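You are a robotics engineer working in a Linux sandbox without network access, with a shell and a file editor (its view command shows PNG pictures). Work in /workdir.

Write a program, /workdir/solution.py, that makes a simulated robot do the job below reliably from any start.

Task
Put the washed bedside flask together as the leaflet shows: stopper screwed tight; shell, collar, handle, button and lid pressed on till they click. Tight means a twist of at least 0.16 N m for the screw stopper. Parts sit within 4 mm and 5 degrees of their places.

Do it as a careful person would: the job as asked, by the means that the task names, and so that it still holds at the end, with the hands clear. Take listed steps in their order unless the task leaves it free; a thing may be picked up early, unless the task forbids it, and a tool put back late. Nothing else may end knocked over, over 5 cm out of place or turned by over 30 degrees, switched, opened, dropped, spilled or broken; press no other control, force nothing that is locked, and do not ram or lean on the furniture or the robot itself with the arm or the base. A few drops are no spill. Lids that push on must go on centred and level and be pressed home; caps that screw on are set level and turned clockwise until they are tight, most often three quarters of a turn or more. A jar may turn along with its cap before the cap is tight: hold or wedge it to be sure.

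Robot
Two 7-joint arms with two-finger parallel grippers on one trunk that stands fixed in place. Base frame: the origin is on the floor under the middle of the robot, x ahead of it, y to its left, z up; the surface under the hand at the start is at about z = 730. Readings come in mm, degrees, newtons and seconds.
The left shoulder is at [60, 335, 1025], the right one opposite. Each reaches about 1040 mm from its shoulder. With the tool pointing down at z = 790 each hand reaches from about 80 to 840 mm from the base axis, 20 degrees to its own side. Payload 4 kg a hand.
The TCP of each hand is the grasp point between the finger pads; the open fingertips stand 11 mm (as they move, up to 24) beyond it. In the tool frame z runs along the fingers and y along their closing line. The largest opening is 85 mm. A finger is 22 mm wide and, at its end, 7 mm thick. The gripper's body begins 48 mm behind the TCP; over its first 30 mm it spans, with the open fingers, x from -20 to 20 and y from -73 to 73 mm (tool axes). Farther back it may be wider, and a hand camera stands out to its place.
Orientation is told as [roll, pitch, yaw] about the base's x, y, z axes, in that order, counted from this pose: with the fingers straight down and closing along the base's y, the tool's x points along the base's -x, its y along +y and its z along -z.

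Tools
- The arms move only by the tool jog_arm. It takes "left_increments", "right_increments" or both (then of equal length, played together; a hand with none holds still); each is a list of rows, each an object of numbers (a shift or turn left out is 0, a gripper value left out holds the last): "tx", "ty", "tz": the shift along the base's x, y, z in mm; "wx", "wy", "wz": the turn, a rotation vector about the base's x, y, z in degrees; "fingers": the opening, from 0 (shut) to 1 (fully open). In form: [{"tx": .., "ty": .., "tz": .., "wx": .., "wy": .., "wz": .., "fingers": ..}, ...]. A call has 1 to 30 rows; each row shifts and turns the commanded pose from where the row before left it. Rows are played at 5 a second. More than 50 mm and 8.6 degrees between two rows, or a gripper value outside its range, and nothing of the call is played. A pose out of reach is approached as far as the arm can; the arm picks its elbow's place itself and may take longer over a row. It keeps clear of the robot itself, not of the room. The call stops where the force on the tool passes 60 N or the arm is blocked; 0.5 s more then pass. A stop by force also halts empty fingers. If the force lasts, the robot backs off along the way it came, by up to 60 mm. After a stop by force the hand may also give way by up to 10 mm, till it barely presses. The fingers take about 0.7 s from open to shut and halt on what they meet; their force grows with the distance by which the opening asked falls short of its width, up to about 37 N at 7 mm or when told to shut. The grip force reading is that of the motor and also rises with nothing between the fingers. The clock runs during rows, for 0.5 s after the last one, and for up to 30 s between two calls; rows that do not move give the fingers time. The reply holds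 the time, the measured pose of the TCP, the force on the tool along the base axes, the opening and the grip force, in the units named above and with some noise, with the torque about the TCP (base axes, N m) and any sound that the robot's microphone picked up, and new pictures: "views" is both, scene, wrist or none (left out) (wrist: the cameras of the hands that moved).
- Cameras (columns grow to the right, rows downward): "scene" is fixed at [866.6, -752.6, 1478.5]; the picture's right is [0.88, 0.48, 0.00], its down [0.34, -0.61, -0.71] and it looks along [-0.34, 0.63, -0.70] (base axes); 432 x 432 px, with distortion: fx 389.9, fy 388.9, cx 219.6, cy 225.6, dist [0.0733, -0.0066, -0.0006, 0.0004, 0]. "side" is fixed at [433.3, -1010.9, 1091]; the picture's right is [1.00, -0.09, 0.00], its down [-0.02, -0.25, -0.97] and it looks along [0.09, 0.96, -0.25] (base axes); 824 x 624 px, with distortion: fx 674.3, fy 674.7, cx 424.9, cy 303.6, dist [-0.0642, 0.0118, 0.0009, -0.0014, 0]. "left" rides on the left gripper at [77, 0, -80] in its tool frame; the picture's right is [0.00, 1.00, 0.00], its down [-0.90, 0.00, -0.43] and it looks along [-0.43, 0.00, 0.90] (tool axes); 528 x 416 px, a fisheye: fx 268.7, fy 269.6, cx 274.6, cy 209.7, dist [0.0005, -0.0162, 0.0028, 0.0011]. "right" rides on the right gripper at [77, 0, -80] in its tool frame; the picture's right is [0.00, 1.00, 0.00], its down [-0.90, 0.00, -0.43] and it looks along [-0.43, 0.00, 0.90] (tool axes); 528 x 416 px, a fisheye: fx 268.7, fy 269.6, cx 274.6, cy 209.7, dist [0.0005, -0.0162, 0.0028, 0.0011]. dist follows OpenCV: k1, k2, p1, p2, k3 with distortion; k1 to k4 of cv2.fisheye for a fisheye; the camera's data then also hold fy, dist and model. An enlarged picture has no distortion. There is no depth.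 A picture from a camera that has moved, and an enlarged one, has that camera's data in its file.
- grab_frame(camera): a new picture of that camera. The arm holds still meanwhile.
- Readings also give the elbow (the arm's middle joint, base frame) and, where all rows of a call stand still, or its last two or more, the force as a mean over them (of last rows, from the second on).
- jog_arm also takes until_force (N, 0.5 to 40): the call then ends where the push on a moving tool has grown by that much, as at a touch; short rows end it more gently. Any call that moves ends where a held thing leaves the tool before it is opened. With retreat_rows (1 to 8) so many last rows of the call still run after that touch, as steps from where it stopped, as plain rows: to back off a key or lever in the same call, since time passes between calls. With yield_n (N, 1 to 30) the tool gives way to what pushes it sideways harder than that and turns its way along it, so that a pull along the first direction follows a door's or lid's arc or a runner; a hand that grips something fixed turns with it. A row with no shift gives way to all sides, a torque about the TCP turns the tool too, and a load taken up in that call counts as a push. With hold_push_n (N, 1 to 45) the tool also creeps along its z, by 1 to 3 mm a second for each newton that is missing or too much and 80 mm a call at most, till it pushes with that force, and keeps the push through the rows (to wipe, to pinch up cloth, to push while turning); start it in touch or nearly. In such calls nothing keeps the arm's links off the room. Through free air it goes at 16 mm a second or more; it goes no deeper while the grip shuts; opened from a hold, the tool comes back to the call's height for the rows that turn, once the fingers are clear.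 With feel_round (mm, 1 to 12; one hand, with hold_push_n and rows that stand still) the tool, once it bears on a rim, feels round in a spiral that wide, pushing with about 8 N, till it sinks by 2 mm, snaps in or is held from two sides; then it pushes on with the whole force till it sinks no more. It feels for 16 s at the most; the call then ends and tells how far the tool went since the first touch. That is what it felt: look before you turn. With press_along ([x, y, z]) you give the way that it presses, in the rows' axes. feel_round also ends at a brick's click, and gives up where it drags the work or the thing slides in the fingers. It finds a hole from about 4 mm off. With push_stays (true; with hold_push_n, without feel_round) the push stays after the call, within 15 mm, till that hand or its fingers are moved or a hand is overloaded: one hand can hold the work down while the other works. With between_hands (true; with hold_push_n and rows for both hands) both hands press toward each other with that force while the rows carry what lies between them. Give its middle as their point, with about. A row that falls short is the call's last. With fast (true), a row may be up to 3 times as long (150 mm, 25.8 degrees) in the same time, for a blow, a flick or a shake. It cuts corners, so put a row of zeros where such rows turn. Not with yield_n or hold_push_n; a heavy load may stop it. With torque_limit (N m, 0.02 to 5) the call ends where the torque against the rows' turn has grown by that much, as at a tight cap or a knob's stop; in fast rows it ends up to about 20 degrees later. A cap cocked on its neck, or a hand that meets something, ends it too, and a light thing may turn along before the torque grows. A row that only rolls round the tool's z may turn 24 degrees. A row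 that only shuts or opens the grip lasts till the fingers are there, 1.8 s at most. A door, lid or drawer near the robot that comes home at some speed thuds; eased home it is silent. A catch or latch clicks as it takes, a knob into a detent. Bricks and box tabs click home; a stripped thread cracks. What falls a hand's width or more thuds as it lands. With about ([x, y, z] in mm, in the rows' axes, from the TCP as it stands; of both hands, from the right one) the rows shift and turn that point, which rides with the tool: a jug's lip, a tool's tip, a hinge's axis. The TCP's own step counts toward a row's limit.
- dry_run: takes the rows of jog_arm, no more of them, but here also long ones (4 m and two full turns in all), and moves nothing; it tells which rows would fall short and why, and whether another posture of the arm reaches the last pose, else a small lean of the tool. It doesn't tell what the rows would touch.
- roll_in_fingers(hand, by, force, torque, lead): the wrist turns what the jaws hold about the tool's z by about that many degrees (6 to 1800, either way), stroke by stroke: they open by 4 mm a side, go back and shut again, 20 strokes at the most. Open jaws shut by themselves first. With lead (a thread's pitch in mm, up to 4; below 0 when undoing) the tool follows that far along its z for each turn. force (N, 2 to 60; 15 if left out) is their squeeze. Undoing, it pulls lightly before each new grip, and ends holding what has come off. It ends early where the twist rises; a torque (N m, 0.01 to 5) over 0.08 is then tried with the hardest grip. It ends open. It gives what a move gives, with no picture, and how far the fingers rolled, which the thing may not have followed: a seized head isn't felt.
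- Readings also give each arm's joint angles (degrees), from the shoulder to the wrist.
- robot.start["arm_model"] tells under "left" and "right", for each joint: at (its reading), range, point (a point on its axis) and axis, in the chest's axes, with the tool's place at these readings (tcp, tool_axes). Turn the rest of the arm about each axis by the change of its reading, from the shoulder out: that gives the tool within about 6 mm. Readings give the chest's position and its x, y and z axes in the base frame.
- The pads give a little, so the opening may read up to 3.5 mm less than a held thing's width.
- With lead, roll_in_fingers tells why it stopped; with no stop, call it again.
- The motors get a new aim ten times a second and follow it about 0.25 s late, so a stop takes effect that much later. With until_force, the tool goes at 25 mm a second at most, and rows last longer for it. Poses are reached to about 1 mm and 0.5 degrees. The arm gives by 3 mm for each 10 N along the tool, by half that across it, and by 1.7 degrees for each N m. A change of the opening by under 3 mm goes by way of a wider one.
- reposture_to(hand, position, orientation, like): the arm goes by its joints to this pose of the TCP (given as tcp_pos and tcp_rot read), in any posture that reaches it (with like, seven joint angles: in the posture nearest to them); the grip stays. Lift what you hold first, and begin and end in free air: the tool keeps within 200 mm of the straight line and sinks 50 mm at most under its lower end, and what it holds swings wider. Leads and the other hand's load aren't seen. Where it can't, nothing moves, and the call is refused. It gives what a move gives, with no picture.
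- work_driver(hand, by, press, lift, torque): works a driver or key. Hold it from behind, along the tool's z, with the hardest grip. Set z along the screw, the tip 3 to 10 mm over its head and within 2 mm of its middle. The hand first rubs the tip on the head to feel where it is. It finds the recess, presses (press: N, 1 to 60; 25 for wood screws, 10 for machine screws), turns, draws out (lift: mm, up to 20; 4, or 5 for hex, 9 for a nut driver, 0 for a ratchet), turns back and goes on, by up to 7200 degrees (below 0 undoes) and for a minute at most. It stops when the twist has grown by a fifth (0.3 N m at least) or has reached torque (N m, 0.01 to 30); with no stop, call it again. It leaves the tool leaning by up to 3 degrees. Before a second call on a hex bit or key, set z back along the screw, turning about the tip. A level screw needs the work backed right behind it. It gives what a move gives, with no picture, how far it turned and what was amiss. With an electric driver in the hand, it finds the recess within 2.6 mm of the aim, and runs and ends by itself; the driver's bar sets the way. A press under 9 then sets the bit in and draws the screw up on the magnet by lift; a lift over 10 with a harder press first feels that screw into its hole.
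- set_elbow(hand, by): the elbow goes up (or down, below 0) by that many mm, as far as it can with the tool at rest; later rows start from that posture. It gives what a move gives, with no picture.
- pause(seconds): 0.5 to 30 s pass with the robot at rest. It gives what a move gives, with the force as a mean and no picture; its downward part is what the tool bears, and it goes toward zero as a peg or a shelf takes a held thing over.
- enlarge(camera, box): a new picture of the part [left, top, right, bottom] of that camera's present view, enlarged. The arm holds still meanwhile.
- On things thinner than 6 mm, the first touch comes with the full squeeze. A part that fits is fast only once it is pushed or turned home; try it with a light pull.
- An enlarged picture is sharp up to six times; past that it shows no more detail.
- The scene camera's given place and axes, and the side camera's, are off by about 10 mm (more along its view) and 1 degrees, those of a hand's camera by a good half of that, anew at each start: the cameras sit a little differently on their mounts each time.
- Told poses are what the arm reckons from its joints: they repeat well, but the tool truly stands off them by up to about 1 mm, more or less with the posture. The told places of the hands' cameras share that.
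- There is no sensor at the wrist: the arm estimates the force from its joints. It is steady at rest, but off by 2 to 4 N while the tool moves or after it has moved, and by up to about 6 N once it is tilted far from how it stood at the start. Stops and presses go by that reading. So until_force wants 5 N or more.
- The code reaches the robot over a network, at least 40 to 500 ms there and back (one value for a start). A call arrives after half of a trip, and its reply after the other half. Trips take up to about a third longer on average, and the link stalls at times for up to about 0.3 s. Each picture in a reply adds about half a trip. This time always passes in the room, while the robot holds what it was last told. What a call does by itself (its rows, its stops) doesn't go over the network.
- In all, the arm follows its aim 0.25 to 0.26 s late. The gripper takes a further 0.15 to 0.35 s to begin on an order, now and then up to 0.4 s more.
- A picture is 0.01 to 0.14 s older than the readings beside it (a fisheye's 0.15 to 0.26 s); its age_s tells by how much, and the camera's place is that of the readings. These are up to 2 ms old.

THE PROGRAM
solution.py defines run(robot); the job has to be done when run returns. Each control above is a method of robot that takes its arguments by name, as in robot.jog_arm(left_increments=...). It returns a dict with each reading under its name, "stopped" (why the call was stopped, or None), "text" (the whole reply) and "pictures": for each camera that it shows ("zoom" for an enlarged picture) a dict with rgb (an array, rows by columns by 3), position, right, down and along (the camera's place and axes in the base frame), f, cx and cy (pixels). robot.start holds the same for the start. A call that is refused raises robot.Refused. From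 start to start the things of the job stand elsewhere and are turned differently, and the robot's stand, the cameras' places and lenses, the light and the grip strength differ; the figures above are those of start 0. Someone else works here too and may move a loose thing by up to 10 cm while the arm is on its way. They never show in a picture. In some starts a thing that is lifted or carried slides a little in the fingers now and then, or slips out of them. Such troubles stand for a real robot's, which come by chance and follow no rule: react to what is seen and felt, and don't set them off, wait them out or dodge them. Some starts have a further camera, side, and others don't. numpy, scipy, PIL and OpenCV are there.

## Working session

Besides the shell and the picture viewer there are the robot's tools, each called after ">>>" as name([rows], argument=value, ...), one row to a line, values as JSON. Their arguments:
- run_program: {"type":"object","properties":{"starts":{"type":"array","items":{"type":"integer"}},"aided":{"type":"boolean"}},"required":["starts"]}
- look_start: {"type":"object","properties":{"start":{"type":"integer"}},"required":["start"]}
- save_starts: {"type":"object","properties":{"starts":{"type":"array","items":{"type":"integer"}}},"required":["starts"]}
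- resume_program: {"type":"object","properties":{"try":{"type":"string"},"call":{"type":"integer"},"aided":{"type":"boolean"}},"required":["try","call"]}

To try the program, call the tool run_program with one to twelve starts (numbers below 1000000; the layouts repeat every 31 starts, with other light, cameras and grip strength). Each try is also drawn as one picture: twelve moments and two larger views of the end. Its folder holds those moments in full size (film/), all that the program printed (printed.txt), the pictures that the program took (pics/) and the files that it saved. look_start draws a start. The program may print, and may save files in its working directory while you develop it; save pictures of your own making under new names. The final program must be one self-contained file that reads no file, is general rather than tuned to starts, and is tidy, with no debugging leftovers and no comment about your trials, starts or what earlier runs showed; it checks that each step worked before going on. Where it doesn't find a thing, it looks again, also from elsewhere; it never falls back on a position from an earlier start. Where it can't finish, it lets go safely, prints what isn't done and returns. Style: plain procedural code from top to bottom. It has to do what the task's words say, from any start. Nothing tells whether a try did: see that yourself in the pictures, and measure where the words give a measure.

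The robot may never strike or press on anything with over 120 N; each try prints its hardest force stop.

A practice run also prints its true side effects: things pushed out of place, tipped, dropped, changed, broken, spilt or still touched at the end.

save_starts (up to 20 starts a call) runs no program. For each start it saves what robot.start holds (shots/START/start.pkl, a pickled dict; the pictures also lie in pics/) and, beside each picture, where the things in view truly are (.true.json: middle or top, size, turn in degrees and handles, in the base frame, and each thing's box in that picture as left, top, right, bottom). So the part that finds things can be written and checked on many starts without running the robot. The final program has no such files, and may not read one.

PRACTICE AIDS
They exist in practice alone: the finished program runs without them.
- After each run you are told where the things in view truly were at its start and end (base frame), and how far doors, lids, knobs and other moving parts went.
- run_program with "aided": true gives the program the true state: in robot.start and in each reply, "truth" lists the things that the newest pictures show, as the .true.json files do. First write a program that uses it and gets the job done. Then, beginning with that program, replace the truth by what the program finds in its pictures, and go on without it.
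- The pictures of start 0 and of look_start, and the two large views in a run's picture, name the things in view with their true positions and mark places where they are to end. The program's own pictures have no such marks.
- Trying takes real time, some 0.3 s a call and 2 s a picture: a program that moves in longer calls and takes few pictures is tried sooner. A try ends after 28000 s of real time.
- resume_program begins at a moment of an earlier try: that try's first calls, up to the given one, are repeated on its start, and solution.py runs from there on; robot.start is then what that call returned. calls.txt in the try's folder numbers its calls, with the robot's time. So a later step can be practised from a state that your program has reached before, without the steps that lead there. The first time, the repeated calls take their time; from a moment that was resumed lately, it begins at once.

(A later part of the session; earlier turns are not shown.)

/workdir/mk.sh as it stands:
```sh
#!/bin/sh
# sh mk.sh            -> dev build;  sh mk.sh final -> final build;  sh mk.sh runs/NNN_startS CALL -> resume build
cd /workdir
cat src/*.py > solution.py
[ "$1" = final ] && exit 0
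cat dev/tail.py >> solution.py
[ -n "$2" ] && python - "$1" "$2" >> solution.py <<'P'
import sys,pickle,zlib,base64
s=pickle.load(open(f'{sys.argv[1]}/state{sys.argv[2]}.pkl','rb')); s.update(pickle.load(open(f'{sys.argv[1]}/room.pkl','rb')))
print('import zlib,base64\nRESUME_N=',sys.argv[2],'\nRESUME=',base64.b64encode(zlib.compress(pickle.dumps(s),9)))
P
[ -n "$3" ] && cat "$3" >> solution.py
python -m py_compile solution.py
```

```bash
cd /workdir && cat src/i_job.py
```

```text
def shift_flask(name, pose):
    """Takes over a new measure of one fitted part for all of them."""
    change = pose @ inverse(state["places"][name])
    for each in state["built"]:
        state["places"][each] = change @ state["places"][each]


def find_flask(hand, name):
    """Measures where this fitted part, and with it the flask, now stands."""
    pose = sight(hand, name, state["places"][name], 20, 30)
    if pose is None:
        state["lost"].append("flask")
        raise RuntimeError("the flask is not where it stood")
    shift_flask(name, pose)


def search_flask():
    """Looks for the flask around the place where it stood."""
    name = [each for each in state["built"] if each in ("foot", "shell", "collar")][-1]
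    place = state["places"][name]
    views = look_around(middle_of(name, place), 220, wide_view)
    poses = [slide_search(views, name, frame(corner) @ place, level_grid(36, 3), 3)[0] for corner in level_grid(108, 72)]
    fits = [close_fit(views, name, [pose], 4, 180, []) for pose in poses]
    pose, share = max(fits, key=lambda fit: fit[1] * colour_match(views, name, fit[0]))
    if share < 0.3:
        raise RuntimeError("the flask is nowhere to be seen standing")
    shift_flask(name, pose)
    map_room()


# ---------------------------------------------------------------- handling the parts

def clear_rise(name, place, tool, width):
    """How far the tool has to rise from its grip for the fingertips to pass over the part."""
    return top_of(name, place) - apply(tool, finger_links(width)[0])[:, 2].min()


def grasp(hand, width, squeeze):
    set_fingers(hand, width - squeeze)
    return abs(reading(hand, "opening") - width) < 5


def fit_in_fingers(views, name, pose, others):
    """Fits a held part that is free to slide and swing; gives its pose in the tool's frame and the share."""
    tool = views[0]["tool"]
    pose, share = refine(views, name, pose, [*np.eye(3, 6), [0, 0, 0, *tool[:3, 1]]], tool[:3, 3], others)
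    return inverse(tool) @ pose, share


def take(hand, name, grip, width):
    """Looks at the part from close by, grips it and measures how it sits in the fingers."""
    planned = state["places"][name]
    rise = clear_rise(name, planned, planned @ grip, width)
    travel(hand, lifted(planned @ grip, rise + 25), min(85, width + 16))
    place = sight(hand, name, planned, 14, 180)
    if place is None:
        state["lost"].append(name)
        raise RuntimeError("it is not where it was")
    state["places"][name] = place
    if np.linalg.norm(turn_of(place @ inverse(planned))) > 12:
        raise RuntimeError("it is turned differently")
    go_to(hand, lifted(place @ grip, rise + 8))
    if not (advance(hand, place @ grip, 5, 10) and grasp(hand, width, GRIPS[name][2])):
        move(hand, lifted(place @ grip, rise + 25), 10, opening=width + 16)
        state["lost"].append(name)
        raise RuntimeError("the fingers did not get it")
    tool = tool_pose(hand)
    centred = frame(tool[:3, 1] * ((tool - place @ grip)[:3, 3] @ tool[:3, 1])) @ place
    views, others = [close_view(hand, name, centred, 10)], screens(hand, name, centred)
    gripped, share = close_fit(views, name, [centred], 4, 6, others)
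    state["held"][hand] = (name, inverse(tool) @ (gripped if share > 0.33 else centred))
    state["as gripped"] = fit_in_fingers(views, name, held_pose(hand), others)[0]
    state["width"] = reading(hand, "opening")


def held_pose(hand):
    return tool_pose(hand) @ state["held"][hand][1]


def holding_at(hand, pose):
    """The tool's pose that puts the held part at this pose."""
    return pose @ inverse(state["held"][hand][1])


def check_grip(hand):
    """Measures anew how the part sits in the fingers; tells whether that is still much as it was gripped."""
    name, in_hand = state["held"][hand]
    tool, pose, first = tool_pose(hand), held_pose(hand), state["as gripped"]
    views, others = [close_view(hand, name, pose, 10)], screens(hand, name, pose)

    def slide(other):
        return np.linalg.norm((other - first) @ [0, 0, HEIGHTS[name], 1])

    shifts = level_grid(14, 1)[:, [0, 2, 1]] @ tool[:3, :3].T
    found = [slide_search(views, name, tool @ frame(turn=(0, swing, 0)) @ first, shifts, 1.2, others)
             for swing in range(-21, 22, 3)]
    guesses = [tool @ first] + [each for each, _ in sorted(found, key=lambda each: -each[1])[:3]]
    now, share = max((fit_in_fingers(views, name, guess, others) for guess in guesses),
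                     key=lambda fit: fit[1] - min(slide(fit[0]), 3) / 30)
    swing = np.linalg.norm(turn_of(now @ inverse(first)))
    if slide(now) < 2 and swing < 2.5:
        pose = refine(views, name, pose, np.pad(pose[:3, :2].T, [(0, 0), (0, 3)]), others=others)[0]
    elif share > 0.4:
        pose = tool @ now @ inverse(first) @ in_hand
    state["held"][hand] = (name, inverse(tool) @ pose)
    return share > 0.3 and swing < 3 and slide(now) < (3.5 if share > 0.55 else 2)


def let_go(hand, place, back=0):
    """Opens the fingers on a part that rests at this place, and takes them clear of it."""
    name = state["held"].pop(hand)[0]
    state["places"][name] = place
    set_fingers(hand, state["width"] + 12)
    if back:
        move(hand, backed(tool_pose(hand), back), 10)
    move(hand, lifted(tool_pose(hand), max(0, clear_rise(name, place, tool_pose(hand), state["width"])) + 25), 15, rest=2)


def set_down(hand, goal):
    """Puts the held part down on the table."""
    name = state["held"][hand][0]
    travel(hand, lifted(holding_at(hand, goal), 30))
    check_grip(hand)
    go_to(hand, lifted(holding_at(hand, goal), 16))
    advance(hand, lifted(holding_at(hand, goal), -5), 1.5, 6)
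    let_go(hand, goal, 20 * (tool_pose(hand)[2, 2] > -0.7))
    if upright(goal):
        state["shifted"].add(name)
    else:
        state["lost"].append(name)


def viewpoint(hand, name, goal):
    """A pose beside the goal from which the camera sees the flask past the held part."""
    target = SEATS[name][1]
    top = apply(state["places"][target], [0, 0, HEIGHTS[target]])
    for share, yaw, rise in itertools.product((1, 0.75, 0.5), (0, 30, -30, 60, -60), (20, 50, 90, 140)):
        pose = lifted(holding_at(hand, goal @ frame(turn=(0, 0, yaw))), entry_height(name) + rise)
        ahead, eye = unit(pose[:3, 0] * [1, 1, 0]), apply(pose, [77, 0, -80])
        rays = apply(pose, load_points(hand, 0)) - eye
        shadow = np.max((eye + rays * (top[2] - eye[2]) / rays[:, 2:] - top) @ ahead)
        back = 75 if name == "handle" else np.clip(shadow + 1.1 * SOLIDS[target][-1][1], 25, 140)
        pose = frame(-share * back * ahead) @ pose
        if strain(hand, pose, 1) < np.inf and room_for(hand, [pose], float(reading(hand, "opening"))) > 10:
            return pose
    raise RuntimeError("there is no room to look at the flask")


def press_home(hand, name, mover, direction):
    """Steps the mover till the part under the hand clicks or the push is too hard; gives the steps taken."""
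    idle, steps = reading(hand, "contact_force")[2], 0
    while "snap" not in state["sounds"] and steps < 30 and reading(hand, "contact_force")[2] - idle < CLICK_FORCES[name]:
        nudge(mover, direction)
        steps += 1
    return steps


def insert(hand, name, yaw):
    """Lines the held part up with the flask and lets it down; tells whether it came home."""
    target = SEATS[name][1]
    travel(hand, viewpoint(hand, name, seat_pose(name, state["places"][target], yaw)))
    if not check_grip(hand):
        raise RuntimeError("it has slid in the fingers")
    find_flask(hand, target)
    outlook, seat = tool_pose(hand), holding_at(hand, seat_pose(name, state["places"][target], yaw))
    above = lifted(seat, max(outlook[2, 3] - seat[2, 3], entry_height(name) + 10))
    move(hand, above, 20)
    go_to(hand, lifted(seat, entry_height(name)))
    if advance(hand, lifted(seat, 3), 1.5, 6) and "snap" not in state["sounds"]:
        advance(hand, lifted(seat, 1 if name in CLICK_FORCES else -1), 1, 6)
    home = tool_pose(hand)[2, 3] - seat[2, 3] < (4.5 if name in CLICK_FORCES else 2.5)
    if home and name in CLICK_FORCES and name not in STEADIED:
        steps = press_home(hand, name, hand, -1)
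        home = "snap" in state["sounds"]
        if steps > 1:
            nudge(hand, min(steps - 1, 2))
    if not home:
        move(hand, above, 10)
        move(hand, outlook, 20)
    return home


def fit(name):
    """Takes the part to the flask, or to a handier spot on the table."""
    if name not in state["places"]:
        search(name)
    place = state["places"][name]
    if on_flask(place) and (name in STEADIED or name not in CLICK_FORCES):
        return state["built"].append(name)
    cost, hand, grip, width, goal = plan_step(name)
    if name == "foot" and upright(place) and spot_costs(name, place[None, :3, 3])[0][0] < cost + 0.7:
        return state["built"].append(name)
    if cost == np.inf:
        state["lost"].append(name)
        raise RuntimeError("neither hand can get at it")
    work_with(hand)
    take(hand, name, grip, width)
    if not on_flask(goal):
        return set_down(hand, goal)
    yaw = heading(goal[:, 0])
    if not any(insert(hand, name, yaw) for _ in range(2)):
        state["lost"].append(name)
        raise RuntimeError("it does not go home")
    let_go(hand, seat_pose(name, state["places"][SEATS[name][1]], yaw))
    if "snap" in state["sounds"]:
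        state["fast"].add(name)
    elif sight(hand, name, state["places"][name], 4, 6) is None:
        state["lost"].append(name)
        raise RuntimeError("it does not show in its place")
    state["built"].append(name)


# ---------------------------------------------------------------- fastening with two hands

@contextlib.contextmanager
def steadied(name, held):
    """Meanwhile one hand is over the named part, and the other holds the flask by its shell or collar."""
    cost, hand, holder, grip = plan_fastening(name, held)
    if cost == np.inf:
        raise RuntimeError("neither hand can hold the flask")
    screw = name == "stopper"
    work_with(hand)
    travel(hand, lifted(top_pose(hand, name, state["places"][name], 100 * screw), 30 + 12 * screw),
           PRESS_OPENING + 16 * screw)
    travel(holder, backed(state["places"][held] @ grip, SIDE_RUN), 85)
    find_flask(hand, name)
    hold = state["places"][held] @ grip
    try:
        go_to(holder, backed(hold, 45))
        if not (advance(holder, hold, 4, 8) and grasp(holder, SIDE_GRIPS[held][0], 85)):
            raise RuntimeError(f"the fingers did not get the {held}")
        find_flask(hand, name)
        yield hand, holder, hold
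    finally:
        set_fingers(holder, 85)
        move(holder, backed(hold, SIDE_RUN), 15)
    park(holder)
    find_flask(hand, "collar")


def press_on(hand, name, holder, hold):
    """The holder lifts the flask against the other hand's fingertips, so that its foot takes no load."""
    advance(hand, lifted(top_pose(hand, name, state["places"][name]), 2), 4, 7)
    nudge(holder, 3)
    nudge(holder, -press_home(hand, name, holder, 1))
    move(holder, hold, 2)
    move(hand, lifted(tool_pose(hand), 30), 15, opening=PRESS_OPENING + 10)
    return "snap" in state["sounds"]


def twist_between(hand, holder, count=3):
    """The twist that the two hands put on each other, as a mean of some readings."""
    twists = []
    for _ in range(count):
        call("pause", seconds=0.5)
        twists.append((reading(hand, "ft_torque")[2] - reading(holder, "ft_torque")[2]) / 2)
    return np.mean(twists)


def turn_stopper(hand, angle, pace, **options):
    """Turns the gripped stopper clockwise along its thread; tells whether the twist stopped that."""
    stopper, spin = state["places"]["stopper"], lean_and_spin(hand, tool_pose(hand))[1]
    start, depth = top_pose(hand, "stopper", stopper, spin), stopper[2, 3] - TABLE - SEATS["stopper"][0]
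    stopped = play(hand, [lifted(start, -min(THREAD_PITCH * turn / 360, depth)) @ frame(turn=(0, 0, turn))
                          for turn in range(pace, angle + 1, pace)], **options)
    stopper[2, 3] -= min(THREAD_PITCH * (spin - lean_and_spin(hand, tool_pose(hand))[1]) / 360, depth)
    return bool(stopped)


def tighten(hand, holder):
    """Turns the stopper on in small steps; tells whether letting go of it takes enough twist off the hands."""
    width, idle = GRIPS["stopper"][0], twist_between(hand, holder)
    grasp(hand, width, width)
    for _ in range(12):
        turn_stopper(hand, 3, 3)
        if twist_between(hand, holder, 1) - idle > 1.5 * TWIST:
            break
    loaded = twist_between(hand, holder)
    set_fingers(hand, width + 12)
    return loaded - twist_between(hand, holder) > TWIST


def screw_in(hand, holder):
    """Turns the stopper stroke by stroke, and tells whether it came tight."""
    width, tight = GRIPS["stopper"][0], False
    for _ in range(10):
        go_to(hand, top_pose(hand, "stopper", state["places"]["stopper"], 100), 10)
        raise_elbow(hand)
        resists = grasp(hand, width, width) and turn_stopper(hand, 200, 8, torque_limit=TWIST)
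        set_fingers(hand, width + 12)
        tight = resists and tighten(hand, holder)
        if tight:
            break
    move(hand, lifted(tool_pose(hand), 45), 15)
    return tight


def fasten(name):
    """Presses or screws a loosely fitted part home while the other hand holds the flask."""
    with steadied(name, STEADIED[name]) as (hand, holder, hold):
        if screw_in(hand, holder) if name == "stopper" else press_on(hand, name, holder, hold):
            state["fast"].add(name)
    if name not in state["fast"]:
        raise RuntimeError("it does not come fast")


def press_again(name):
    """Grips a fitted part itself and presses it home; tells whether it clicked."""
    clicks, place = state["clicks"], state["places"][name]
    if name in ("shell", "collar"):
        with steadied([each for each in state["built"] if each != "handle"][-1], name) as (_, holder, _):
            for _ in range(3):
                nudge(holder, -(state["clicks"] == clicks))
    else:
        cost, hand, grip, width, _ = plan_move(name, standing_grips(name, True), [(0, place, 30)])
        if cost < np.inf:
            work_with(hand)
            take(hand, name, grip, width)
            press_home(hand, name, hand, -1)
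            let_go(hand, place)
    return state["clicks"] > clicks


def refasten():
    """A joint has popped open: presses the parts that had clicked, one by one, till all joints are shut."""
    for name in CLICK_FORCES:
        if state["popped"] > 0 and name in state["fast"] and (name != "button" or "lid" not in state["built"]):
            state["popped"] -= press_again(name)
    state["unmended"] += state["popped"]
    state["popped"] = 0


# ---------------------------------------------------------------- the job

def empty_hands():
    """After a setback: puts down what a hand still holds."""
    for hand, (name, _) in list(state["held"].items()):
        stand = state["places"][name]
        if reading(hand, "opening") < state["width"] - 2.2:
            state["places"][name] = held_pose(hand)
            del state["held"][hand]
            state["lost"].append(name)
        else:
            set_down(hand, frame(free_spots(name, 1)[0][1], turn_of(stand)) if on_flask(stand) else stand)


def find_lost():
    while state["lost"]:
        if state["lost"][-1] == "flask":
            search_flask()
        else:
            search(state["lost"][-1])
        state["lost"].pop()


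def open_steps():
    """The steps still to be taken, in the leaflet's order."""
    steps = []
    for name in PARTS:
        if name not in state["built"]:
            steps.append((fit, name))
        if name in STEADIED and name not in state["fast"]:
            steps.append((fasten, name))
    return steps


def assemble():
    troubles, setbacks = (RuntimeError, ValueError, state["robot"].Refused), dict.fromkeys(PARTS, 0)
    while (open_steps() or state["popped"] or state["lost"]) and max(setbacks.values()) < ATTEMPTS:
        step, name = (open_steps() or [(None, "lid")])[0]
        try:
            empty_hands()
            find_lost()
            if "known" not in state:
                survey()
            elif state["popped"]:
                refasten()
            else:
                step(name)
        except troubles as trouble:
            print(f"{name}: {trouble}")
            setbacks[name] += 1
    with contextlib.suppress(*troubles):
        empty_hands()
    for hand in SIDES:
        with contextlib.suppress(*troubles):
            park(hand)


def run(robot):
    state.update({"robot": robot, "readings": robot.start, "aim": {}, "sounds": [], "clicks": 0, "popped": 0,
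                  "mount": {hand: np.eye(4) for hand in SIDES}, "white": {}, "room": np.full((1, 1, 1), 1000.0),
                  "places": {}, "held": {}, "built": [], "fast": set(), "shifted": set(), "lost": [], "unmended": 0,
                  "shunned": {hand: [] for hand in SIDES}})
    assemble()
    undone = [f"{step.__name__} the {name}" for step, name in open_steps()] + [f"find the {name}" for name in state["lost"]]
    undone += ["shut a joint that has popped open"] * (state["popped"] + state["unmended"] > 0)
    print("Not done: " + ", ".join(undone) if undone else "The flask is put together.")
```

```bash
cd /workdir && cat src/h_travel.py src/e_motion.py
```

```text
# ---------------------------------------------------------------- travelling

def out_of_reach(hand, pose, reason):
    """Notes a pose that later plans should shun, and gives the error to raise."""
    state["shunned"][hand].append(arm_posture(hand, pose)[2])
    return RuntimeError(reason)


def go_to(hand, pose, pace=20.0):
    """Moves the tool straight to the pose, and checks that it got there."""
    for _ in range(2):
        stopped = move(hand, pose, pace, rest=2)
        if stopped:
            raise RuntimeError(stopped)
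        if np.linalg.norm((tool_pose(hand) - pose)[:3, 3]) < 1.8:
            return
    raise out_of_reach(hand, pose, "the arm does not reach its aim")


def raise_elbow(hand):
    sag = arm_posture(hand, tool_pose(hand))[1][2] - reading(hand, "elbow")[2]
    if sag > 8:
        call("set_elbow", hand=hand, by=float(sag))


def travel(hand, pose, opening=None):
    """Takes the tool to the pose along a clear way."""
    start, poses = tool_pose(hand), []
    corners = route(hand, start, pose, opening or float(reading(hand, "opening")))
    if corners is None:
        raise out_of_reach(hand, pose, "there is no clear way")
    for a, b in zip([start, *corners], corners):
        if not np.allclose(a, b):
            poses += [*way(hand, a, b), b]
    stopped = play(hand, poses, opening, rest=2)
    if stopped:
        raise RuntimeError(stopped)
    raise_elbow(hand)
    if np.linalg.norm((tool_pose(hand) - pose)[:3, 3]) > 8:
        go_to(hand, pose)


def park(hand):
    if np.linalg.norm(tool_pose(hand)[:3, 3] - PARKING[hand]) > 20:
        spin = np.clip(lean_and_spin(hand, tool_pose(hand))[1], -130, 130)
        travel(hand, hand_pose(PARKING[hand], bearing(hand, PARKING[hand]) + 180 + spin))


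def work_with(hand):
    park("left" if hand == "right" else "right")
    state["working"] = hand


def advance(hand, pose, pace, force):
    """Moves the tool gently to the pose; tells whether it got there without touching anything."""
    state["sounds"] = []
    for _ in range(6):
        before = tool_pose(hand)
        stopped = move(hand, pose, pace, until_force=force)
        if not stopped:
            return True
        if "left the tool" in stopped:
            raise RuntimeError(stopped)
        progress = (tool_pose(hand) - before)[:3, 3] @ unit((pose - before)[:3, 3])
        if state["sounds"] or progress < 0.5 + pace / 2:
            break
    return False


def set_fingers(hand, opening):
    play(hand, [], min(opening, 85), rest=3)


# ---------------------------------------------------------------- looking

def view_from(hand, picture):
    return make_view(hand, picture, tool_pose(hand), float(reading(hand, "opening")))


def wide_view(hand):
    return view_from(hand, call("grab_frame", camera=hand)["pictures"][hand])


def close_view(hand, name, pose, margin):
    """An enlarged picture of the part and of a margin around it."""
    first = state["first view"][hand]
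    view = {**first, "told": tool_pose(hand) @ inverse(first["tool"]) @ first["told"]}
    pixels, size = project(view, apply(pose, hull_points(name))), np.array(view["free"].shape[::-1])
    half = np.ptp(pixels, axis=0).max() / 2 + margin * pixels_per_mm(view, apply(pose, [0, 0, HEIGHTS[name]]))
    half = np.clip(half, 45, size.min() / 2)
    middle = np.clip((pixels.min(0) + pixels.max(0)) / 2, half, size - half)
    box = [int(edge) for edge in (*(middle - half), *(middle + half))]
    return view_from(hand, call("enlarge", camera=hand, box=box)["pictures"]["zoom"])


def screens(hand, name, pose):
    """The parts that may hide some of this one from the hand's camera."""
    places = dict(state["places"])
    if hand in state["held"]:
        places[state["held"][hand][0]] = tool_pose(hand) @ state["held"][hand][1]
    return [(other, place) for other, place in places.items()
            if other != name and np.linalg.norm((place - pose)[:2, 3]) < 160]


def evidence(view, name, pose, others):
    """How strongly the picture speaks for the pose: edges that show count for it, and missing ones against."""
    _, pixels, normals = seen_edges(view, name, pose, others)
    field = view_field(view, 0.7 * pixels_per_mm(view, pose[:3, 3]))
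    return np.sum((sample(field, pixels) * doubled(normals)).sum(1) - 0.2)


def best_yaw(views, pose, swing, others):
    """The collar's pose turned by up to swing so that it matches best, with the handle once that is on."""
    def match(turned):
        pieces = [("collar", turned)] + [("handle", seat_pose("handle", turned))] * ("handle" in state["built"])
        return sum(evidence(view, *piece, others) for view in views for piece in pieces)
    return max((pose @ frame(turn=(0, 0, yaw)) for yaw in range(-swing, swing + 1, 2)), key=match)


def close_fit(views, name, poses, reach, swing, others):
    """The best fit within reach of one of the poses, and its share of edges found."""
    found = [slide_search(views, name, pose, level_grid(reach, 2), 2, others) for pose in poses]
    pose = slide_search(views, name, max(found, key=lambda each: each[1])[0], level_grid(2, 0.5), 0.7, others)[0]
    if name == "collar":
        pose = best_yaw(views, pose, swing, [other for other in others if other[0] != "handle"])
    return refine(views, name, pose, np.eye(6)[table_freedoms(name, pose)], others=others)


def correct_depth(view, name, pose, others):
    """Shifts the camera's mount along its view, so that a part on the table shows nearer to its true size."""
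    camera = camera_pose(view)
    ray = unit(apply(pose, [0, 0, HEIGHTS[name]]) - camera[:3, 3])
    shifts = np.vstack([level_grid(2, 0.5) + depth * ray for depth in range(-5, 6)])
    free, share = refine([view], name, slide_search([view], name, pose, shifts, 0.7, others)[0],
                         np.eye(6)[[2, *table_freedoms(name, pose)]], others=others)
    nearer = np.clip((pose - free)[2, 3] / camera[2, 2], -4, 4) * (share > 0.55)
    state["mount"][view["hand"]] = state["mount"][view["hand"]] @ frame((0, 0, 0.6 * nearer))


def sight(hand, name, pose, reach, swing=0):
    """Measures the part within reach and swing of the pose in a close picture; None if it isn't there."""
    limit = min(swing, 15 if lying(pose) else 45 if name == "handle" else 0)
    poses = [moved(pose, np.array([0, 0, 0, 0, 0, yaw]), middle_of(name, pose)) for yaw in range(-limit, limit + 1, 3)]
    views, others = [close_view(hand, name, pose, reach + 4)], screens(hand, name, pose)
    pose, share = close_fit(views, name, poses, reach, swing, others)
    if upright(pose) and not on_flask(pose) and name != "handle":
        correct_depth(views[0], name, pose, others)
        pose, share = close_fit(views, name, [pose], 2, 4, others)
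    return pose if share > 0.33 else None


def look_over_table():
    """Pictures of the whole table, from both hands."""
    views = []
    for hand, side in SIDES.items():
        work_with(hand)
        for x, y, z, spin, tilt in OUTLOOKS[::1 if reading(hand, "joint angles")[6] > 0 else -1]:
            position = np.array([x, side * y, z])
            with contextlib.suppress(RuntimeError):
                travel(hand, hand_pose(position, bearing(hand, position) + 180 + side * spin, tilt), 85)
                views.append(wide_view(hand))
    return views


def look_around(point, distance, look):
    """Pictures of a place from three sides, taken by the nearer hand."""
    hand, views = min(SIDES, key=lambda each: abs(np.linalg.norm((point - SHOULDERS[each])[:2]) - 500)), []
    work_with(hand)
    for spin in (-80, 0, 80)[::1 if lean_and_spin(hand, tool_pose(hand))[1] < 0 else -1]:
        for farther, lean in itertools.product((0, 70, 140), (5, 20, 35, 50, -15)):
            pose = hand_pose(point, bearing(hand, point) + 180, lean) @ frame((0, 0, -distance - farther), (0, 0, -spin))
            if strain(hand, pose, 3) < np.inf and room_for(hand, [pose], 85) > 25:
                travel(hand, pose, 85)
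                views.append(look(hand))
                break
    return views


def survey():
    """Calibrates the hand cameras and maps the parts and all else on the table."""
    views = [view_from(hand, state["robot"].start["pictures"][hand]) for hand in SIDES]
    state["first view"] = dict(zip(SIDES, views))
    for hand, side in SIDES.items():
        play(hand, [tool_pose(hand) @ frame(turn=(0, 0, -20 * side * np.sign(reading(hand, "joint angles")[6])))])
    views += look_over_table()
    for hand in SIDES:
        own = [view for view in views if view["hand"] == hand and view["opening"] > 84]
        state["white"][hand] = table_colour(own)
        centre_on_fingers(own)
    views = [make_view(view["hand"], view["lens"], view["tool"], view["opening"]) for view in views]
    state["places"] = find_parts(views)
    state["table"] = cv2.convexHull(np.float32([pose[:2, 3] for pose in state["places"].values()]))
    state["heights"] = find_obstacles(views, state["places"])
    state["known"] = [place[hand][:2] for place in (SHOULDERS, PARKING) for hand in SIDES]
    state["known"] += [view["tool"][:2, 3] - [60, 0] for view in views]
    map_room()


def inspect(name, guess):
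    """Tells from close by how the part rests near the guess, and how well that fits."""
    point = middle_of(name, guess)
    distance = max(150, HEIGHTS[name] + 40)
    views = look_around(point, distance, functools.partial(close_view, name=name, pose=guess, margin=30))
    others = screens(state["working"], name, guess)
    if not views:
        return guess, 0.0
    if on_flask(guess):
        return close_fit(views, name, [guess], 2, 180, others)
    fits = []
    for turn in [(0, 0, 0), *FALLS[name]]:
        pose, share = close_fit(views, name, [frame((*point[:2], TABLE)) @ rest for rest in rests(name, turn)], 20, 180, others)
        if lying(pose):
            pose, share = refine(views, name, pose, [*np.eye(6)[[0, 1, 2, 5]], [0, 0, 0, -pose[1, 2], pose[0, 2], 0]],
                                 middle_of(name, pose), others, (3, 2, 1.5, 1, 0.6, 0.4))
        fits.append((pose, share * colour_match(views, name, pose)))
    return max(fits, key=lambda fit: fit[1] + 0.04 * upright(fit[0]))


def possible_places(name, last):
    """Poses near which a lost part may be: under its last place, around there, and anywhere on the table."""
    poses = [rest for turn in [(0, 0, 0), *FALLS[name]] for rest in rests(name, turn)]
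    below = None if last is None else np.array([*middle_of(name, last)[:2], TABLE])
    if last is not None:
        over_flask = state["built"] and np.linalg.norm(below - state["places"]["foot"][:3, 3]) < 45
        yield seat_pose(name, state["places"][SEATS[name][1]]) if over_flask else frame(below)
        views = look_around(below, 260 + 0.7 * HEIGHTS[name], wide_view)
        yield from [pose for pose, score in table_fits(views, name, poses, count=24, near=below)[:3] if score > 0.15]
    yield from [pose for pose, score in table_fits(look_over_table(), name, poses, count=24)[:4] if score > 0.12]


def search(name):
    """Looks for a part that is not where it was."""
    last, tried, fits = state["places"].pop(name, None), [], [(None, 0)]
    for guess in possible_places(name, last):
        if all(np.linalg.norm(middle_of(name, guess) - middle) > 6 for middle in tried):
            tried.append(middle_of(name, guess))
            fits.append(inspect(name, guess))
        if fits[-1][1] > 0.5:
            break
    pose, share = max(fits, key=lambda fit: fit[1])
    if share < 0.33:
        raise RuntimeError(f"the {name} is nowhere to be seen")
    state["places"][name] = pose
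    map_room()

# ---------------------------------------------------------------- moving the arms

def call(control, **arguments):
    """Calls the robot, and keeps its newest readings and the sounds that it heard."""
    reply = getattr(state["robot"], control)(**arguments)
    if "left_tcp_pos" in reply:
        state["readings"] = reply
    for line in reply["text"].splitlines():
        if line.startswith("heard"):
            state["sounds"] += re.findall(r"snap|click|pop|crack|thud", line)
            state["clicks"] += line.count("snap")
            state["popped"] += line.count("pop")
    return reply


def reading(hand, name):
    return np.array(state["readings"][f"{hand}_{name}"], float)


def tool_pose(hand):
    turn = Rotation.from_euler("xyz", reading(hand, "tcp_rot"), degrees=True)
    return frame(reading(hand, "tcp_pos"), turn.as_rotvec(degrees=True)) @ DOWN


def hand_pose(position, yaw, tilt=0):
    """A tool pose whose fingers point down, swung by tilt toward the camera's side."""
    return frame(position, (0, 0, yaw)) @ frame(turn=(0, tilt, 0)) @ DOWN


def bearing(hand, position):
    return heading(position[:2] - SHOULDERS[hand][:2])


def middle_yaw(hand, pose):
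    """The tool's yaw in the middle of the wrist's range."""
    return bearing(hand, apply(pose, [0, 0, -TOOL_LENGTH])) + 180


def lean_and_spin(hand, pose):
    """The tool's swing away from straight down, and its yaw counted from the middle yaw."""
    lean = unit(np.cross([0, 0, -1], pose[:3, 2])) * lean_of(pose)
    return lean, wrap(heading(-(frame(turn=-lean) @ pose)[:, 0]) - middle_yaw(hand, pose))


def way(hand, start, end, pace=45.0):
    """Poses from start to end, a row apart, that never wind the wrist through its stop."""
    (lean0, spin0), (lean1, spin1) = lean_and_spin(hand, start), lean_and_spin(hand, end)
    yaw0, yaw1 = spin0 + middle_yaw(hand, start), spin1 + middle_yaw(hand, end)
    shift, swing = end[:3, 3] - start[:3, 3], np.linalg.norm(lean1 - lean0)
    angle = np.sqrt(swing ** 2 + (yaw1 - yaw0) ** 2 + swing * abs(yaw1 - yaw0))
    count = int(max(np.linalg.norm(shift) / pace, angle / 8)) + 1
    return [frame(start[:3, 3] + t * shift, lean0 + t * (lean1 - lean0)) @ hand_pose((0, 0, 0), yaw0 + t * (yaw1 - yaw0))
            for t in np.arange(1, count + 1) / count]


def aimed_pose(hand):
    """The pose that the arm aims at. It rounds its aim, so only part of a small miss is a true one."""
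    aim, tool = state["aim"].get(hand, tool_pose(hand)), tool_pose(hand)
    miss, rounding = np.array([*(tool - aim)[:3, 3], *turn_of(tool @ inverse(aim))]), np.repeat([0.5, 0.25], 3)
    return moved(aim, miss - np.clip(0.7 * miss, -rounding, rounding), aim[:3, 3])


def play(hand, poses, opening=None, rest=0, **options):
    """Leads the tool through the poses, and gives the reason if it was stopped."""
    aim, rows = aimed_pose(hand), []
    for pose in poses:
        step = np.round([*(pose - aim)[:3, 3], *turn_of(pose @ inverse(aim))], 1)
        rows.append(dict(zip(("tx", "ty", "tz", "wx", "wy", "wz"), step.tolist())))
        aim = moved(aim, step, aim[:3, 3])
    state["aim"][hand] = aim
    rows += [{"tx": 0.0} for _ in range(rest)]
    if opening is not None:
        rows[0]["fingers"] = float(np.clip(opening / 85, 0, 1))
    for first in range(0, len(rows), 30):
        stopped = call("jog_arm", **{f"{hand}_increments": rows[first:first + 30]}, **options)["stopped"]
        if stopped:
            return stopped
    return None


def nudge(hand, height):
    """Shifts the arm's aim up or down, whether or not the tool can follow."""
    call("jog_arm", **{f"{hand}_increments": [{"tz": float(height)}]})


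def move(hand, pose, pace=45.0, **options):
    return play(hand, way(hand, tool_pose(hand), pose, pace), **options)
```

```bash
cd /workdir && export OPENBLAS_NUM_THREADS=1 && cat dev/mock.py | head -60; (python dev/mock.py 0 $(seq 0 15) > v/m1.txt 2>&1 &  python dev/mock.py 0 $(seq 16 30) > v/m2.txt 2>&1; wait); cat v/m1.txt v/m2.txt | cut -c1-200
```

```text
exec(open('/workdir/dev/lib.py').read())
def room_of(s):
    if os.path.exists(f'dev/obst{s}.npy'): return np.load(f'dev/obst{s}.npy')
    H=np.zeros(np.multiply(TILES,TILE//STEP)); G=np.dstack([*np.indices(H.shape)*STEP,0*H])+CORNER
    for n,t in TRUTH[s].items():
        k=n.split()[-1]
        if k in('leaflet','bottle','dish'):
            L=apply(inverse(frame(t['centre'],(0,0,t['yaw']))),G); m=(abs(L[...,0])<t['size'][0]/2)&(abs(L[...,1])<t['size'][1]/2)
            H[m]=((L[...,1]/193+.5)*265)[m] if k=='leaflet' else t['size'][2]
    return H
T={}
tool_pose=lambda h:T[h]
def go(h,p,op):
    r=route(h,T[h],p,op)
    if not r and os.environ.get('V'):
        np.set_printoptions(precision=0); print('NOROUTE',h,list(state['held']),T[h][:3,3],lean_and_spin(h,T[h]),p[:3,3],lean_and_spin(h,p))
        for l in (0,50,100,150,200): 
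            W=way(h,lifted(T[h],l+60),lifted(p,l*(p[2,3]<900)),20); print(l,[round(strain(h,w),1) for w in W[::len(W)//6]],np.array([room_for(h,[w],op) for w in W[::2]]),all(within_limits(h,w) for w in W))
    T[h]=p; return '' if r else '!route'
rng=np.random.default_rng(int(sys.argv[1])); 
for s in map(int,sys.argv[2:]):
    t=time.time(); P=true_poses(s)
    for n in P: P[n]=frame(P[n][:3,3],(0,0,(heading(P[n][:,0]) if sys.argv[1]=='0' else rng.uniform(0,360))*(n in BOXES)))
    state.update(places=P,held={},built=['foot'],working='right',shifted=set()); state.update(heights=room_of(s).copy(),table=cv2.convexHull(np.float32([p[:2,3] for p in P.values()])),known=[p[h][:2] for p in (SHOULDERS,PARKING) for h in SIDES]+[np.array([o[0]-60.,k*o[1]]) for o in OUTLOOKS for k in(1,-1)]); map_room()
    home={h:hand_pose(PARKING[h],bearing(h,PARKING[h])+180) for h in SIDES}; T.update(home); out=[]
    for n in PARTS:
        for k in range(3):
            c,h,grip,w,goal=plan_step(n)
            if n=='foot':
                stay=spot_costs(n,P[n][None,:3,3])[0][0]; out.append(f'stay{stay:.1f}/{c:.1f}')
                if stay<c+.7: break
            if c==np.inf: out.append(n.upper()+'-FAIL'); break
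            e=''
            if h!=state['working']: o=state['working']; e+=go(o,home[o],60); state['working']=h
            e+=go(h,lifted(P[n]@grip,GRIPS[n][1]+25),min(85,w+16)); T[h]=P[n]@grip; state['held'][h]=(n,inverse(grip))
            fl=goal[2,3]>735
            state['readings']={h+'_opening':w}
            try: e+=go(h,viewpoint(h,n,goal) if fl else lifted(goal@grip,30),w)
            except RuntimeError: e+='!view'
            state['held']={}; T[h]=goal@grip; P[n]=goal
            tl=np.degrees(np.arcsin(grip[2,0]))
            if abs(tl)>35 or c>2.5 or e or not fl: out.append(f"{n[:3]}{'' if fl else '>T'}:{h[0]}{tl:.0f},{c:.1f}{e}")
            state['shifted'].add(n)
            if fl or n=='foot': break
        if c==np.inf and n!='foot': P[n]=seat_pose(n,P[SEATS[n][1]],90)
        state['built'].append(n)
        if n in STEADIED:
            c,a,b,g=plan_fastening(n,STEADIED[n]); e=''
            if c<np.inf:
                p=P[STEADIED[n]]@g; e=go(b,home[b],30)+go(a,lifted(top_pose(a,n,P[n]),35),50)+go(b,backed(p,SIDE_RUN),85)+go(b,home[b],85); state['working']=a
            out.append(f"[{b[0]}{heading(p[:,2]):.0f},{c:.1f}{e}]" if c<np.inf else '[FAIL]')
    print(s,f'{time.time()-t:.0f}s',*out,flush=True)
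0 11s stay1.5/0.0 foo>T:r0,0.0 col:r0,2.8 [r85,0.0] han:r40,2.8 [l-95,0.0] [l-95,0.0]
1 10s stay0.2/0.0 [r115,0.1] [r105,0.0] [r105,0.0]
2 9s stay3.2/0.5 foo>T:l0,0.5 col:r20,3.5 [r95,0.0] han>T:r40,2.3 str:l40,2.0 [r90,0.0] [r90,0.0]
3 13s stay0.3/0.1 sea:r0,2.5 [l-105,0.0] [r125,0.1] [r125,0.1]
4 11s stay3.0/0.0 foo>T:r0,0.0 col:r30,4.4 [l-80,0.0] han>T:l10,0.7 [r90,0.0] [r90,0.0]
5 10s stay1.9/0.2 foo>T:l0,0.2 lin:l40,1.6 [l-95,0.0] [l-75,0.0] [l-75,0.0]
6 15s stay2.0/0.8 foo>T:r0,0.8 col:r10,3.6 [r95,0.0] han>T:r50,2.7 sto:r40,2.2 [r75,0.0] [r75,0.2]
7 10s stay1.8/0.4 foo>T:l0,0.4 col:r0,2.9 [l-100,0.0] [l-95,0.1] [l-95,0.1]
8 13s stay4.6/0.5 foo>T:r0,0.5 [r100,0.0] [r110,0.1] [r110,0.1]
9 12s stay0.0/0.0 [r90,0.0] [r95,0.0] [r95,0.0]
10 16s stay0.0/0.0 col:r20,3.3 [r85,0.0] han>T:r40,2.1 [l-105,0.0] [l-105,0.0]
11 12s stay1.3/0.2 foo>T:r0,0.2 sea:r20,3.7 [l-90,0.0] [l-90,0.0] [l-90,0.0]
12 11s stay0.4/0.2 col:r20,3.7 [r85,0.0] han>T:r60,3.0 [r105,0.0] [r105,0.0]
13 14s stay0.2/0.0 col:r0,2.8 [r95,0.0] han:r-10,2.9 [r105,0.0] [r105,0.0]
14 12s stay1.0/0.4 [l-85,0.1] [l-100,0.1] [l-100,0.1]
15 16s stay1.5/1.2 col:r10,3.4 [l-105,0.0] han>T:l20,1.2 [l-105,0.0] [l-105,0.0]
16 15s stay2.6/1.3 foo>T:r0,1.3 col:r30,5.1 [l-85,0.0] sto:l40,1.8 [l-90,0.0] but:l40,2.7 lid:r40,4.1 [l-90,0.0]
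17 15s stay5.6/1.5 foo>T:r10,1.5 col:r40,3.7 [l-110,0.1] [l-85,0.0] [l-85,0.0]
18 9s stay1.0/0.8 [l-90,0.0] sto:l40,1.9 [l-85,0.0] but>T:r-20,2.8 [l-85,0.0]
19 13s stay0.0/0.0 [r90,0.0] [l-105,0.0] [l-105,0.0]
20 11s stay3.8/4.9 col:l0,5.9 [r95,1.4] han>T:r30,1.3 [r100,1.5] lid:r30,3.3 [r100,1.5]
21 11s stay0.2/0.0 col:r30,4.1 [r75,0.0] han:r0,2.5 [l-100,0.1] [l-100,0.1]
22 10s stay1.1/0.6 col:r40,4.3 [r90,0.0] han>T:r20,1.0 [r85,0.0] [r85,0.0]
23 18s stay0.3/0.1 col:r30,3.7 [l-95,0.0] [r110,0.2] [r110,0.4]
24 14s stay2.1/1.3 foo>T:r0,1.3 col:l0,4.0 [l-110,0.0] han>T:l20,1.6 sto:r-10,4.9 [l-120,0.3] but:r40,3.1 [l-120,0.3]
25 13s stay36.3/0.2 foo>T:r0,0.2 [l-100,0.0] [r125,0.1] [r125,0.1]
26 13s stay1.3/0.5 foo>T:r0,0.5 col:r30,3.7 [l-95,0.0] han>T:r20,1.0 [l-90,0.0] [l-90,0.0]
27 10s stay0.3/0.0 col:r50,4.6 [r100,0.0] [l-100,0.0] [l-100,0.0]
28 16s stay0.7/0.3 col:r20,3.6 [l-90,0.0] han>T:r30,1.3 [l-110,0.1] [l-110,0.1]
29 15s stay0.6/0.0 [l-105,0.0] [r125,0.1] [r125,0.1]
30 11s stay1.6/0.0 foo>T:r0,0.0 col:l40,2.9 [l-95,0.0] [l-110,0.1] [l-110,0.1]
```

```bash
cd /workdir && sh mk.sh && cat dev/tail.py && wc -l solution.py
```

```text
# ======== dev tail
import pickle, traceback, os
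np.set_printoptions(precision=1,suppress=True,linewidth=200)
DEV={'n':0,'views':[],'truth':{},'log':open('dev.txt','w')}
def dlog(*a): print(f"[{DEV['n']} {state['readings'].get('t',0):.0f}s]",*a,file=DEV['log'],flush=True)
def _wrap(name):
    def deco(f):
        old=globals()[name]; globals()[name]=functools.wraps(old)(lambda *a,**k:f(old,*a,**k))
    return deco
@_wrap('call')
def _(old,control,**k):
    r=old(control,**k); DEV['n']+=1
    if r.get('truth'): DEV['truth']={t['name'].split()[-1]:t for t in r['truth']}
    ex=[l for l in r['text'].split('\n') if l and not l.startswith(('left','right','chest','t:'))]
    h='left' if 'left_increments' in k else 'right' if 'right_increments' in k else k.get('hand')
    if control=='pause': dlog('    pause Tz',r['left_ft_torque'][2],r['right_ft_torque'][2],'F',r['left_contact_force'],r['right_contact_force'],_true('stopper') and _true('collar') and (_true('collar')[1]-_true('stopper')[1]-DEV.get('rel0',0))%360+360,*ex)
    if h: dlog('   ',control[:3],h[0],len(k.get(h+'_increments',[])),{a:b for a,b in k.items() if 'incre' not in a and a!='hand'} or '',r[h+'_tcp_pos'],r[h+'_tcp_rot'],'F',r[h+'_contact_force'],'Tz',r[h+'_ft_torque'][2],'op',r[h+'_opening'],r[h+'_grip_force'],'J',np.round(r[h+'_joint angles']).astype(int),*ex)
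    return r
def _true(n):
    t=DEV['truth'].get(n)
    return t and (np.array(t['centre']),t['yaw'],t.get('tilt'),t.get('foot_top_z'))
def _err(n,p):
    t=_true(n)
    if not t or p is None: return ''
    return f"err {apply(p,[3.5*(n=='collar'),0,HEIGHTS[n]/2])-t[0]} dyaw {wrap(heading(p[:,0])-t[1])*(n in BOXES):.1f} tilt {t[2]} z {t[3]}"
@_wrap('refine')
def _(old,*a,**k):
    r=old(*a,**k); DEV['last']=r; DEV.setdefault('all',[]).append(r); return r
@_wrap('close_view')
def _(old,hand,name,pose,margin):
    v=old(hand,name,pose,margin)
    DEV['views'].append(dict(n=DEV['n'],hand=hand,name=name,pose=pose,tool=v['tool'],opening=v['opening'],lens={k:x for k,x in v['lens'].items() if k!='rgb'},truth=DEV['truth'],mount=dict(state['mount']),held=dict(state['held']),places=dict(state['places']),by=[f.name for f in traceback.extract_stack() if f.name not in('_','<lambda>')][-3:]))
    return v
@_wrap('wide_view')
def _(old,hand):
    v=old(hand)
    DEV['views'].append(dict(n=DEV['n'],hand=hand,name=None,tool=v['tool'],opening=v['opening'],lens={k:x for k,x in v['lens'].items() if k!='rgb'},truth=DEV['truth'],mount=dict(state['mount']),held=dict(state['held']),places=dict(state['places'])))
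    return v
@_wrap('sight')
def _(old,hand,name,pose,*a,**k):
    r=old(hand,name,pose,*a,**k); p,s=DEV['last']
    dlog('SIGHT',name,'ok' if r is not None else 'MISS',f'{s:.2f}',p[:3,3],'moved',(p-pose)[:3,3],_err(name,p)); return r
@_wrap('check_grip')
def _(old,hand):
    n,g=state['held'][hand]; DEV['all']=[]; r=old(hand); d=state['held'][hand][1]
    dlog('GRIP',n,'firm' if r else 'SLID',[round(float(s),2) for p,s in DEV['all']],'d',(d-g)[:3,3],turn_of(d@inverse(g))[1].round(1),_err(n,held_pose(hand))); return r
@_wrap('inspect')
def _(old,n,g):
    DEV['all']=[]; p,s=old(n,g); dlog('INSPECT',n,f'{s:.2f}',middle_of(n,p),'axis',p[:3,2],[round(float(s),2) for p,s in DEV['all']],_err(n,p)); return p,s
@_wrap('plan_fastening')
def _(old,n,h):
    r=old(n,h)
    if n in state['built']: dlog('FASTEN',n,round(r[0],1),r[1:3])
    return r
@_wrap('plan_step')
def _(old,name):
    r=old(name); dlog('PLAN',name,round(r[0],1),r[1],*([] if r[1] is None else ['tilt',np.degrees(np.arcsin(r[2][2,0])).round(),'goal',r[4][:3,3],heading(r[4][:,0]).round()])); return r
def print(*a,**k):
    import builtins
    if not k: dlog('TROUBLE',*a); a=[str(x)[:90] for x in a]
    builtins.print(*a,**k)
def _checkpoint(tag):
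    dlog('=====',tag)
    s={k:v for k,v in state.items() if k not in('robot','readings','room','first view','aim')}
    pickle.dump(s,open(f"state{DEV['n']}.pkl",'wb'))
    if not os.path.exists('room.pkl'): pickle.dump({'first view':{h:{**v,'fields':{}} for h,v in state['first view'].items()}},open('room.pkl','wb'))
@_wrap('fit')
def _(old,name): _checkpoint(name); return old(name)
@_wrap('fasten')
def _(old,n):
    _checkpoint('fasten '+n); rel=lambda:_true('stopper') and _true('collar') and _true('collar')[1]-_true('stopper')[1]
    a=rel(); DEV.setdefault('rel0',a or 0); a=a and DEV['rel0']
    try: return old(n)
    finally:
        if n=='stopper' and a is not None and rel() is not None: print('turned',(rel()-a)%360+360)
@_wrap('search_flask')
def _(old): _checkpoint('search_flask'); return old()
@_wrap('refasten')
def _(old): _checkpoint('refasten'); print('POP'); return old()
@_wrap('search')
def _(old,n): _checkpoint('search '+n); return old(n)
@_wrap('table_fits')
def _(old,v,n,*a,**k):
    r=old(v,n,*a,**k); dlog('FITS',n,[(*middle_of(n,p)[:2].round().astype(int).tolist(),round(float(p[2,2]),1),round(float(s),2)) for p,s in r[:4]]); return r
@_wrap('survey')
def _(old):
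    if state['robot'].start['t']>1:
        state.update(pickle.loads(zlib.decompress(base64.b64decode(RESUME)))); DEV['n']=RESUME_N; map_room(); return
    old(); dlog('MOUNT',[(m[:3,3],turn_of(m)) for m in state['mount'].values()])
    for n,p in state['places'].items(): dlog('FOUND',n,p[:2,3],heading(p[:,0]).round())
@_wrap('run')
def _(old,robot):
    try: old(robot)
    except Exception as e: dlog(traceback.format_exc()); print('CRASH',repr(e)[:200],state['built'][-1:])
    finally: pickle.dump(DEV['views'],open('views.pkl','wb')); dlog('END')
1854 solution.py
```

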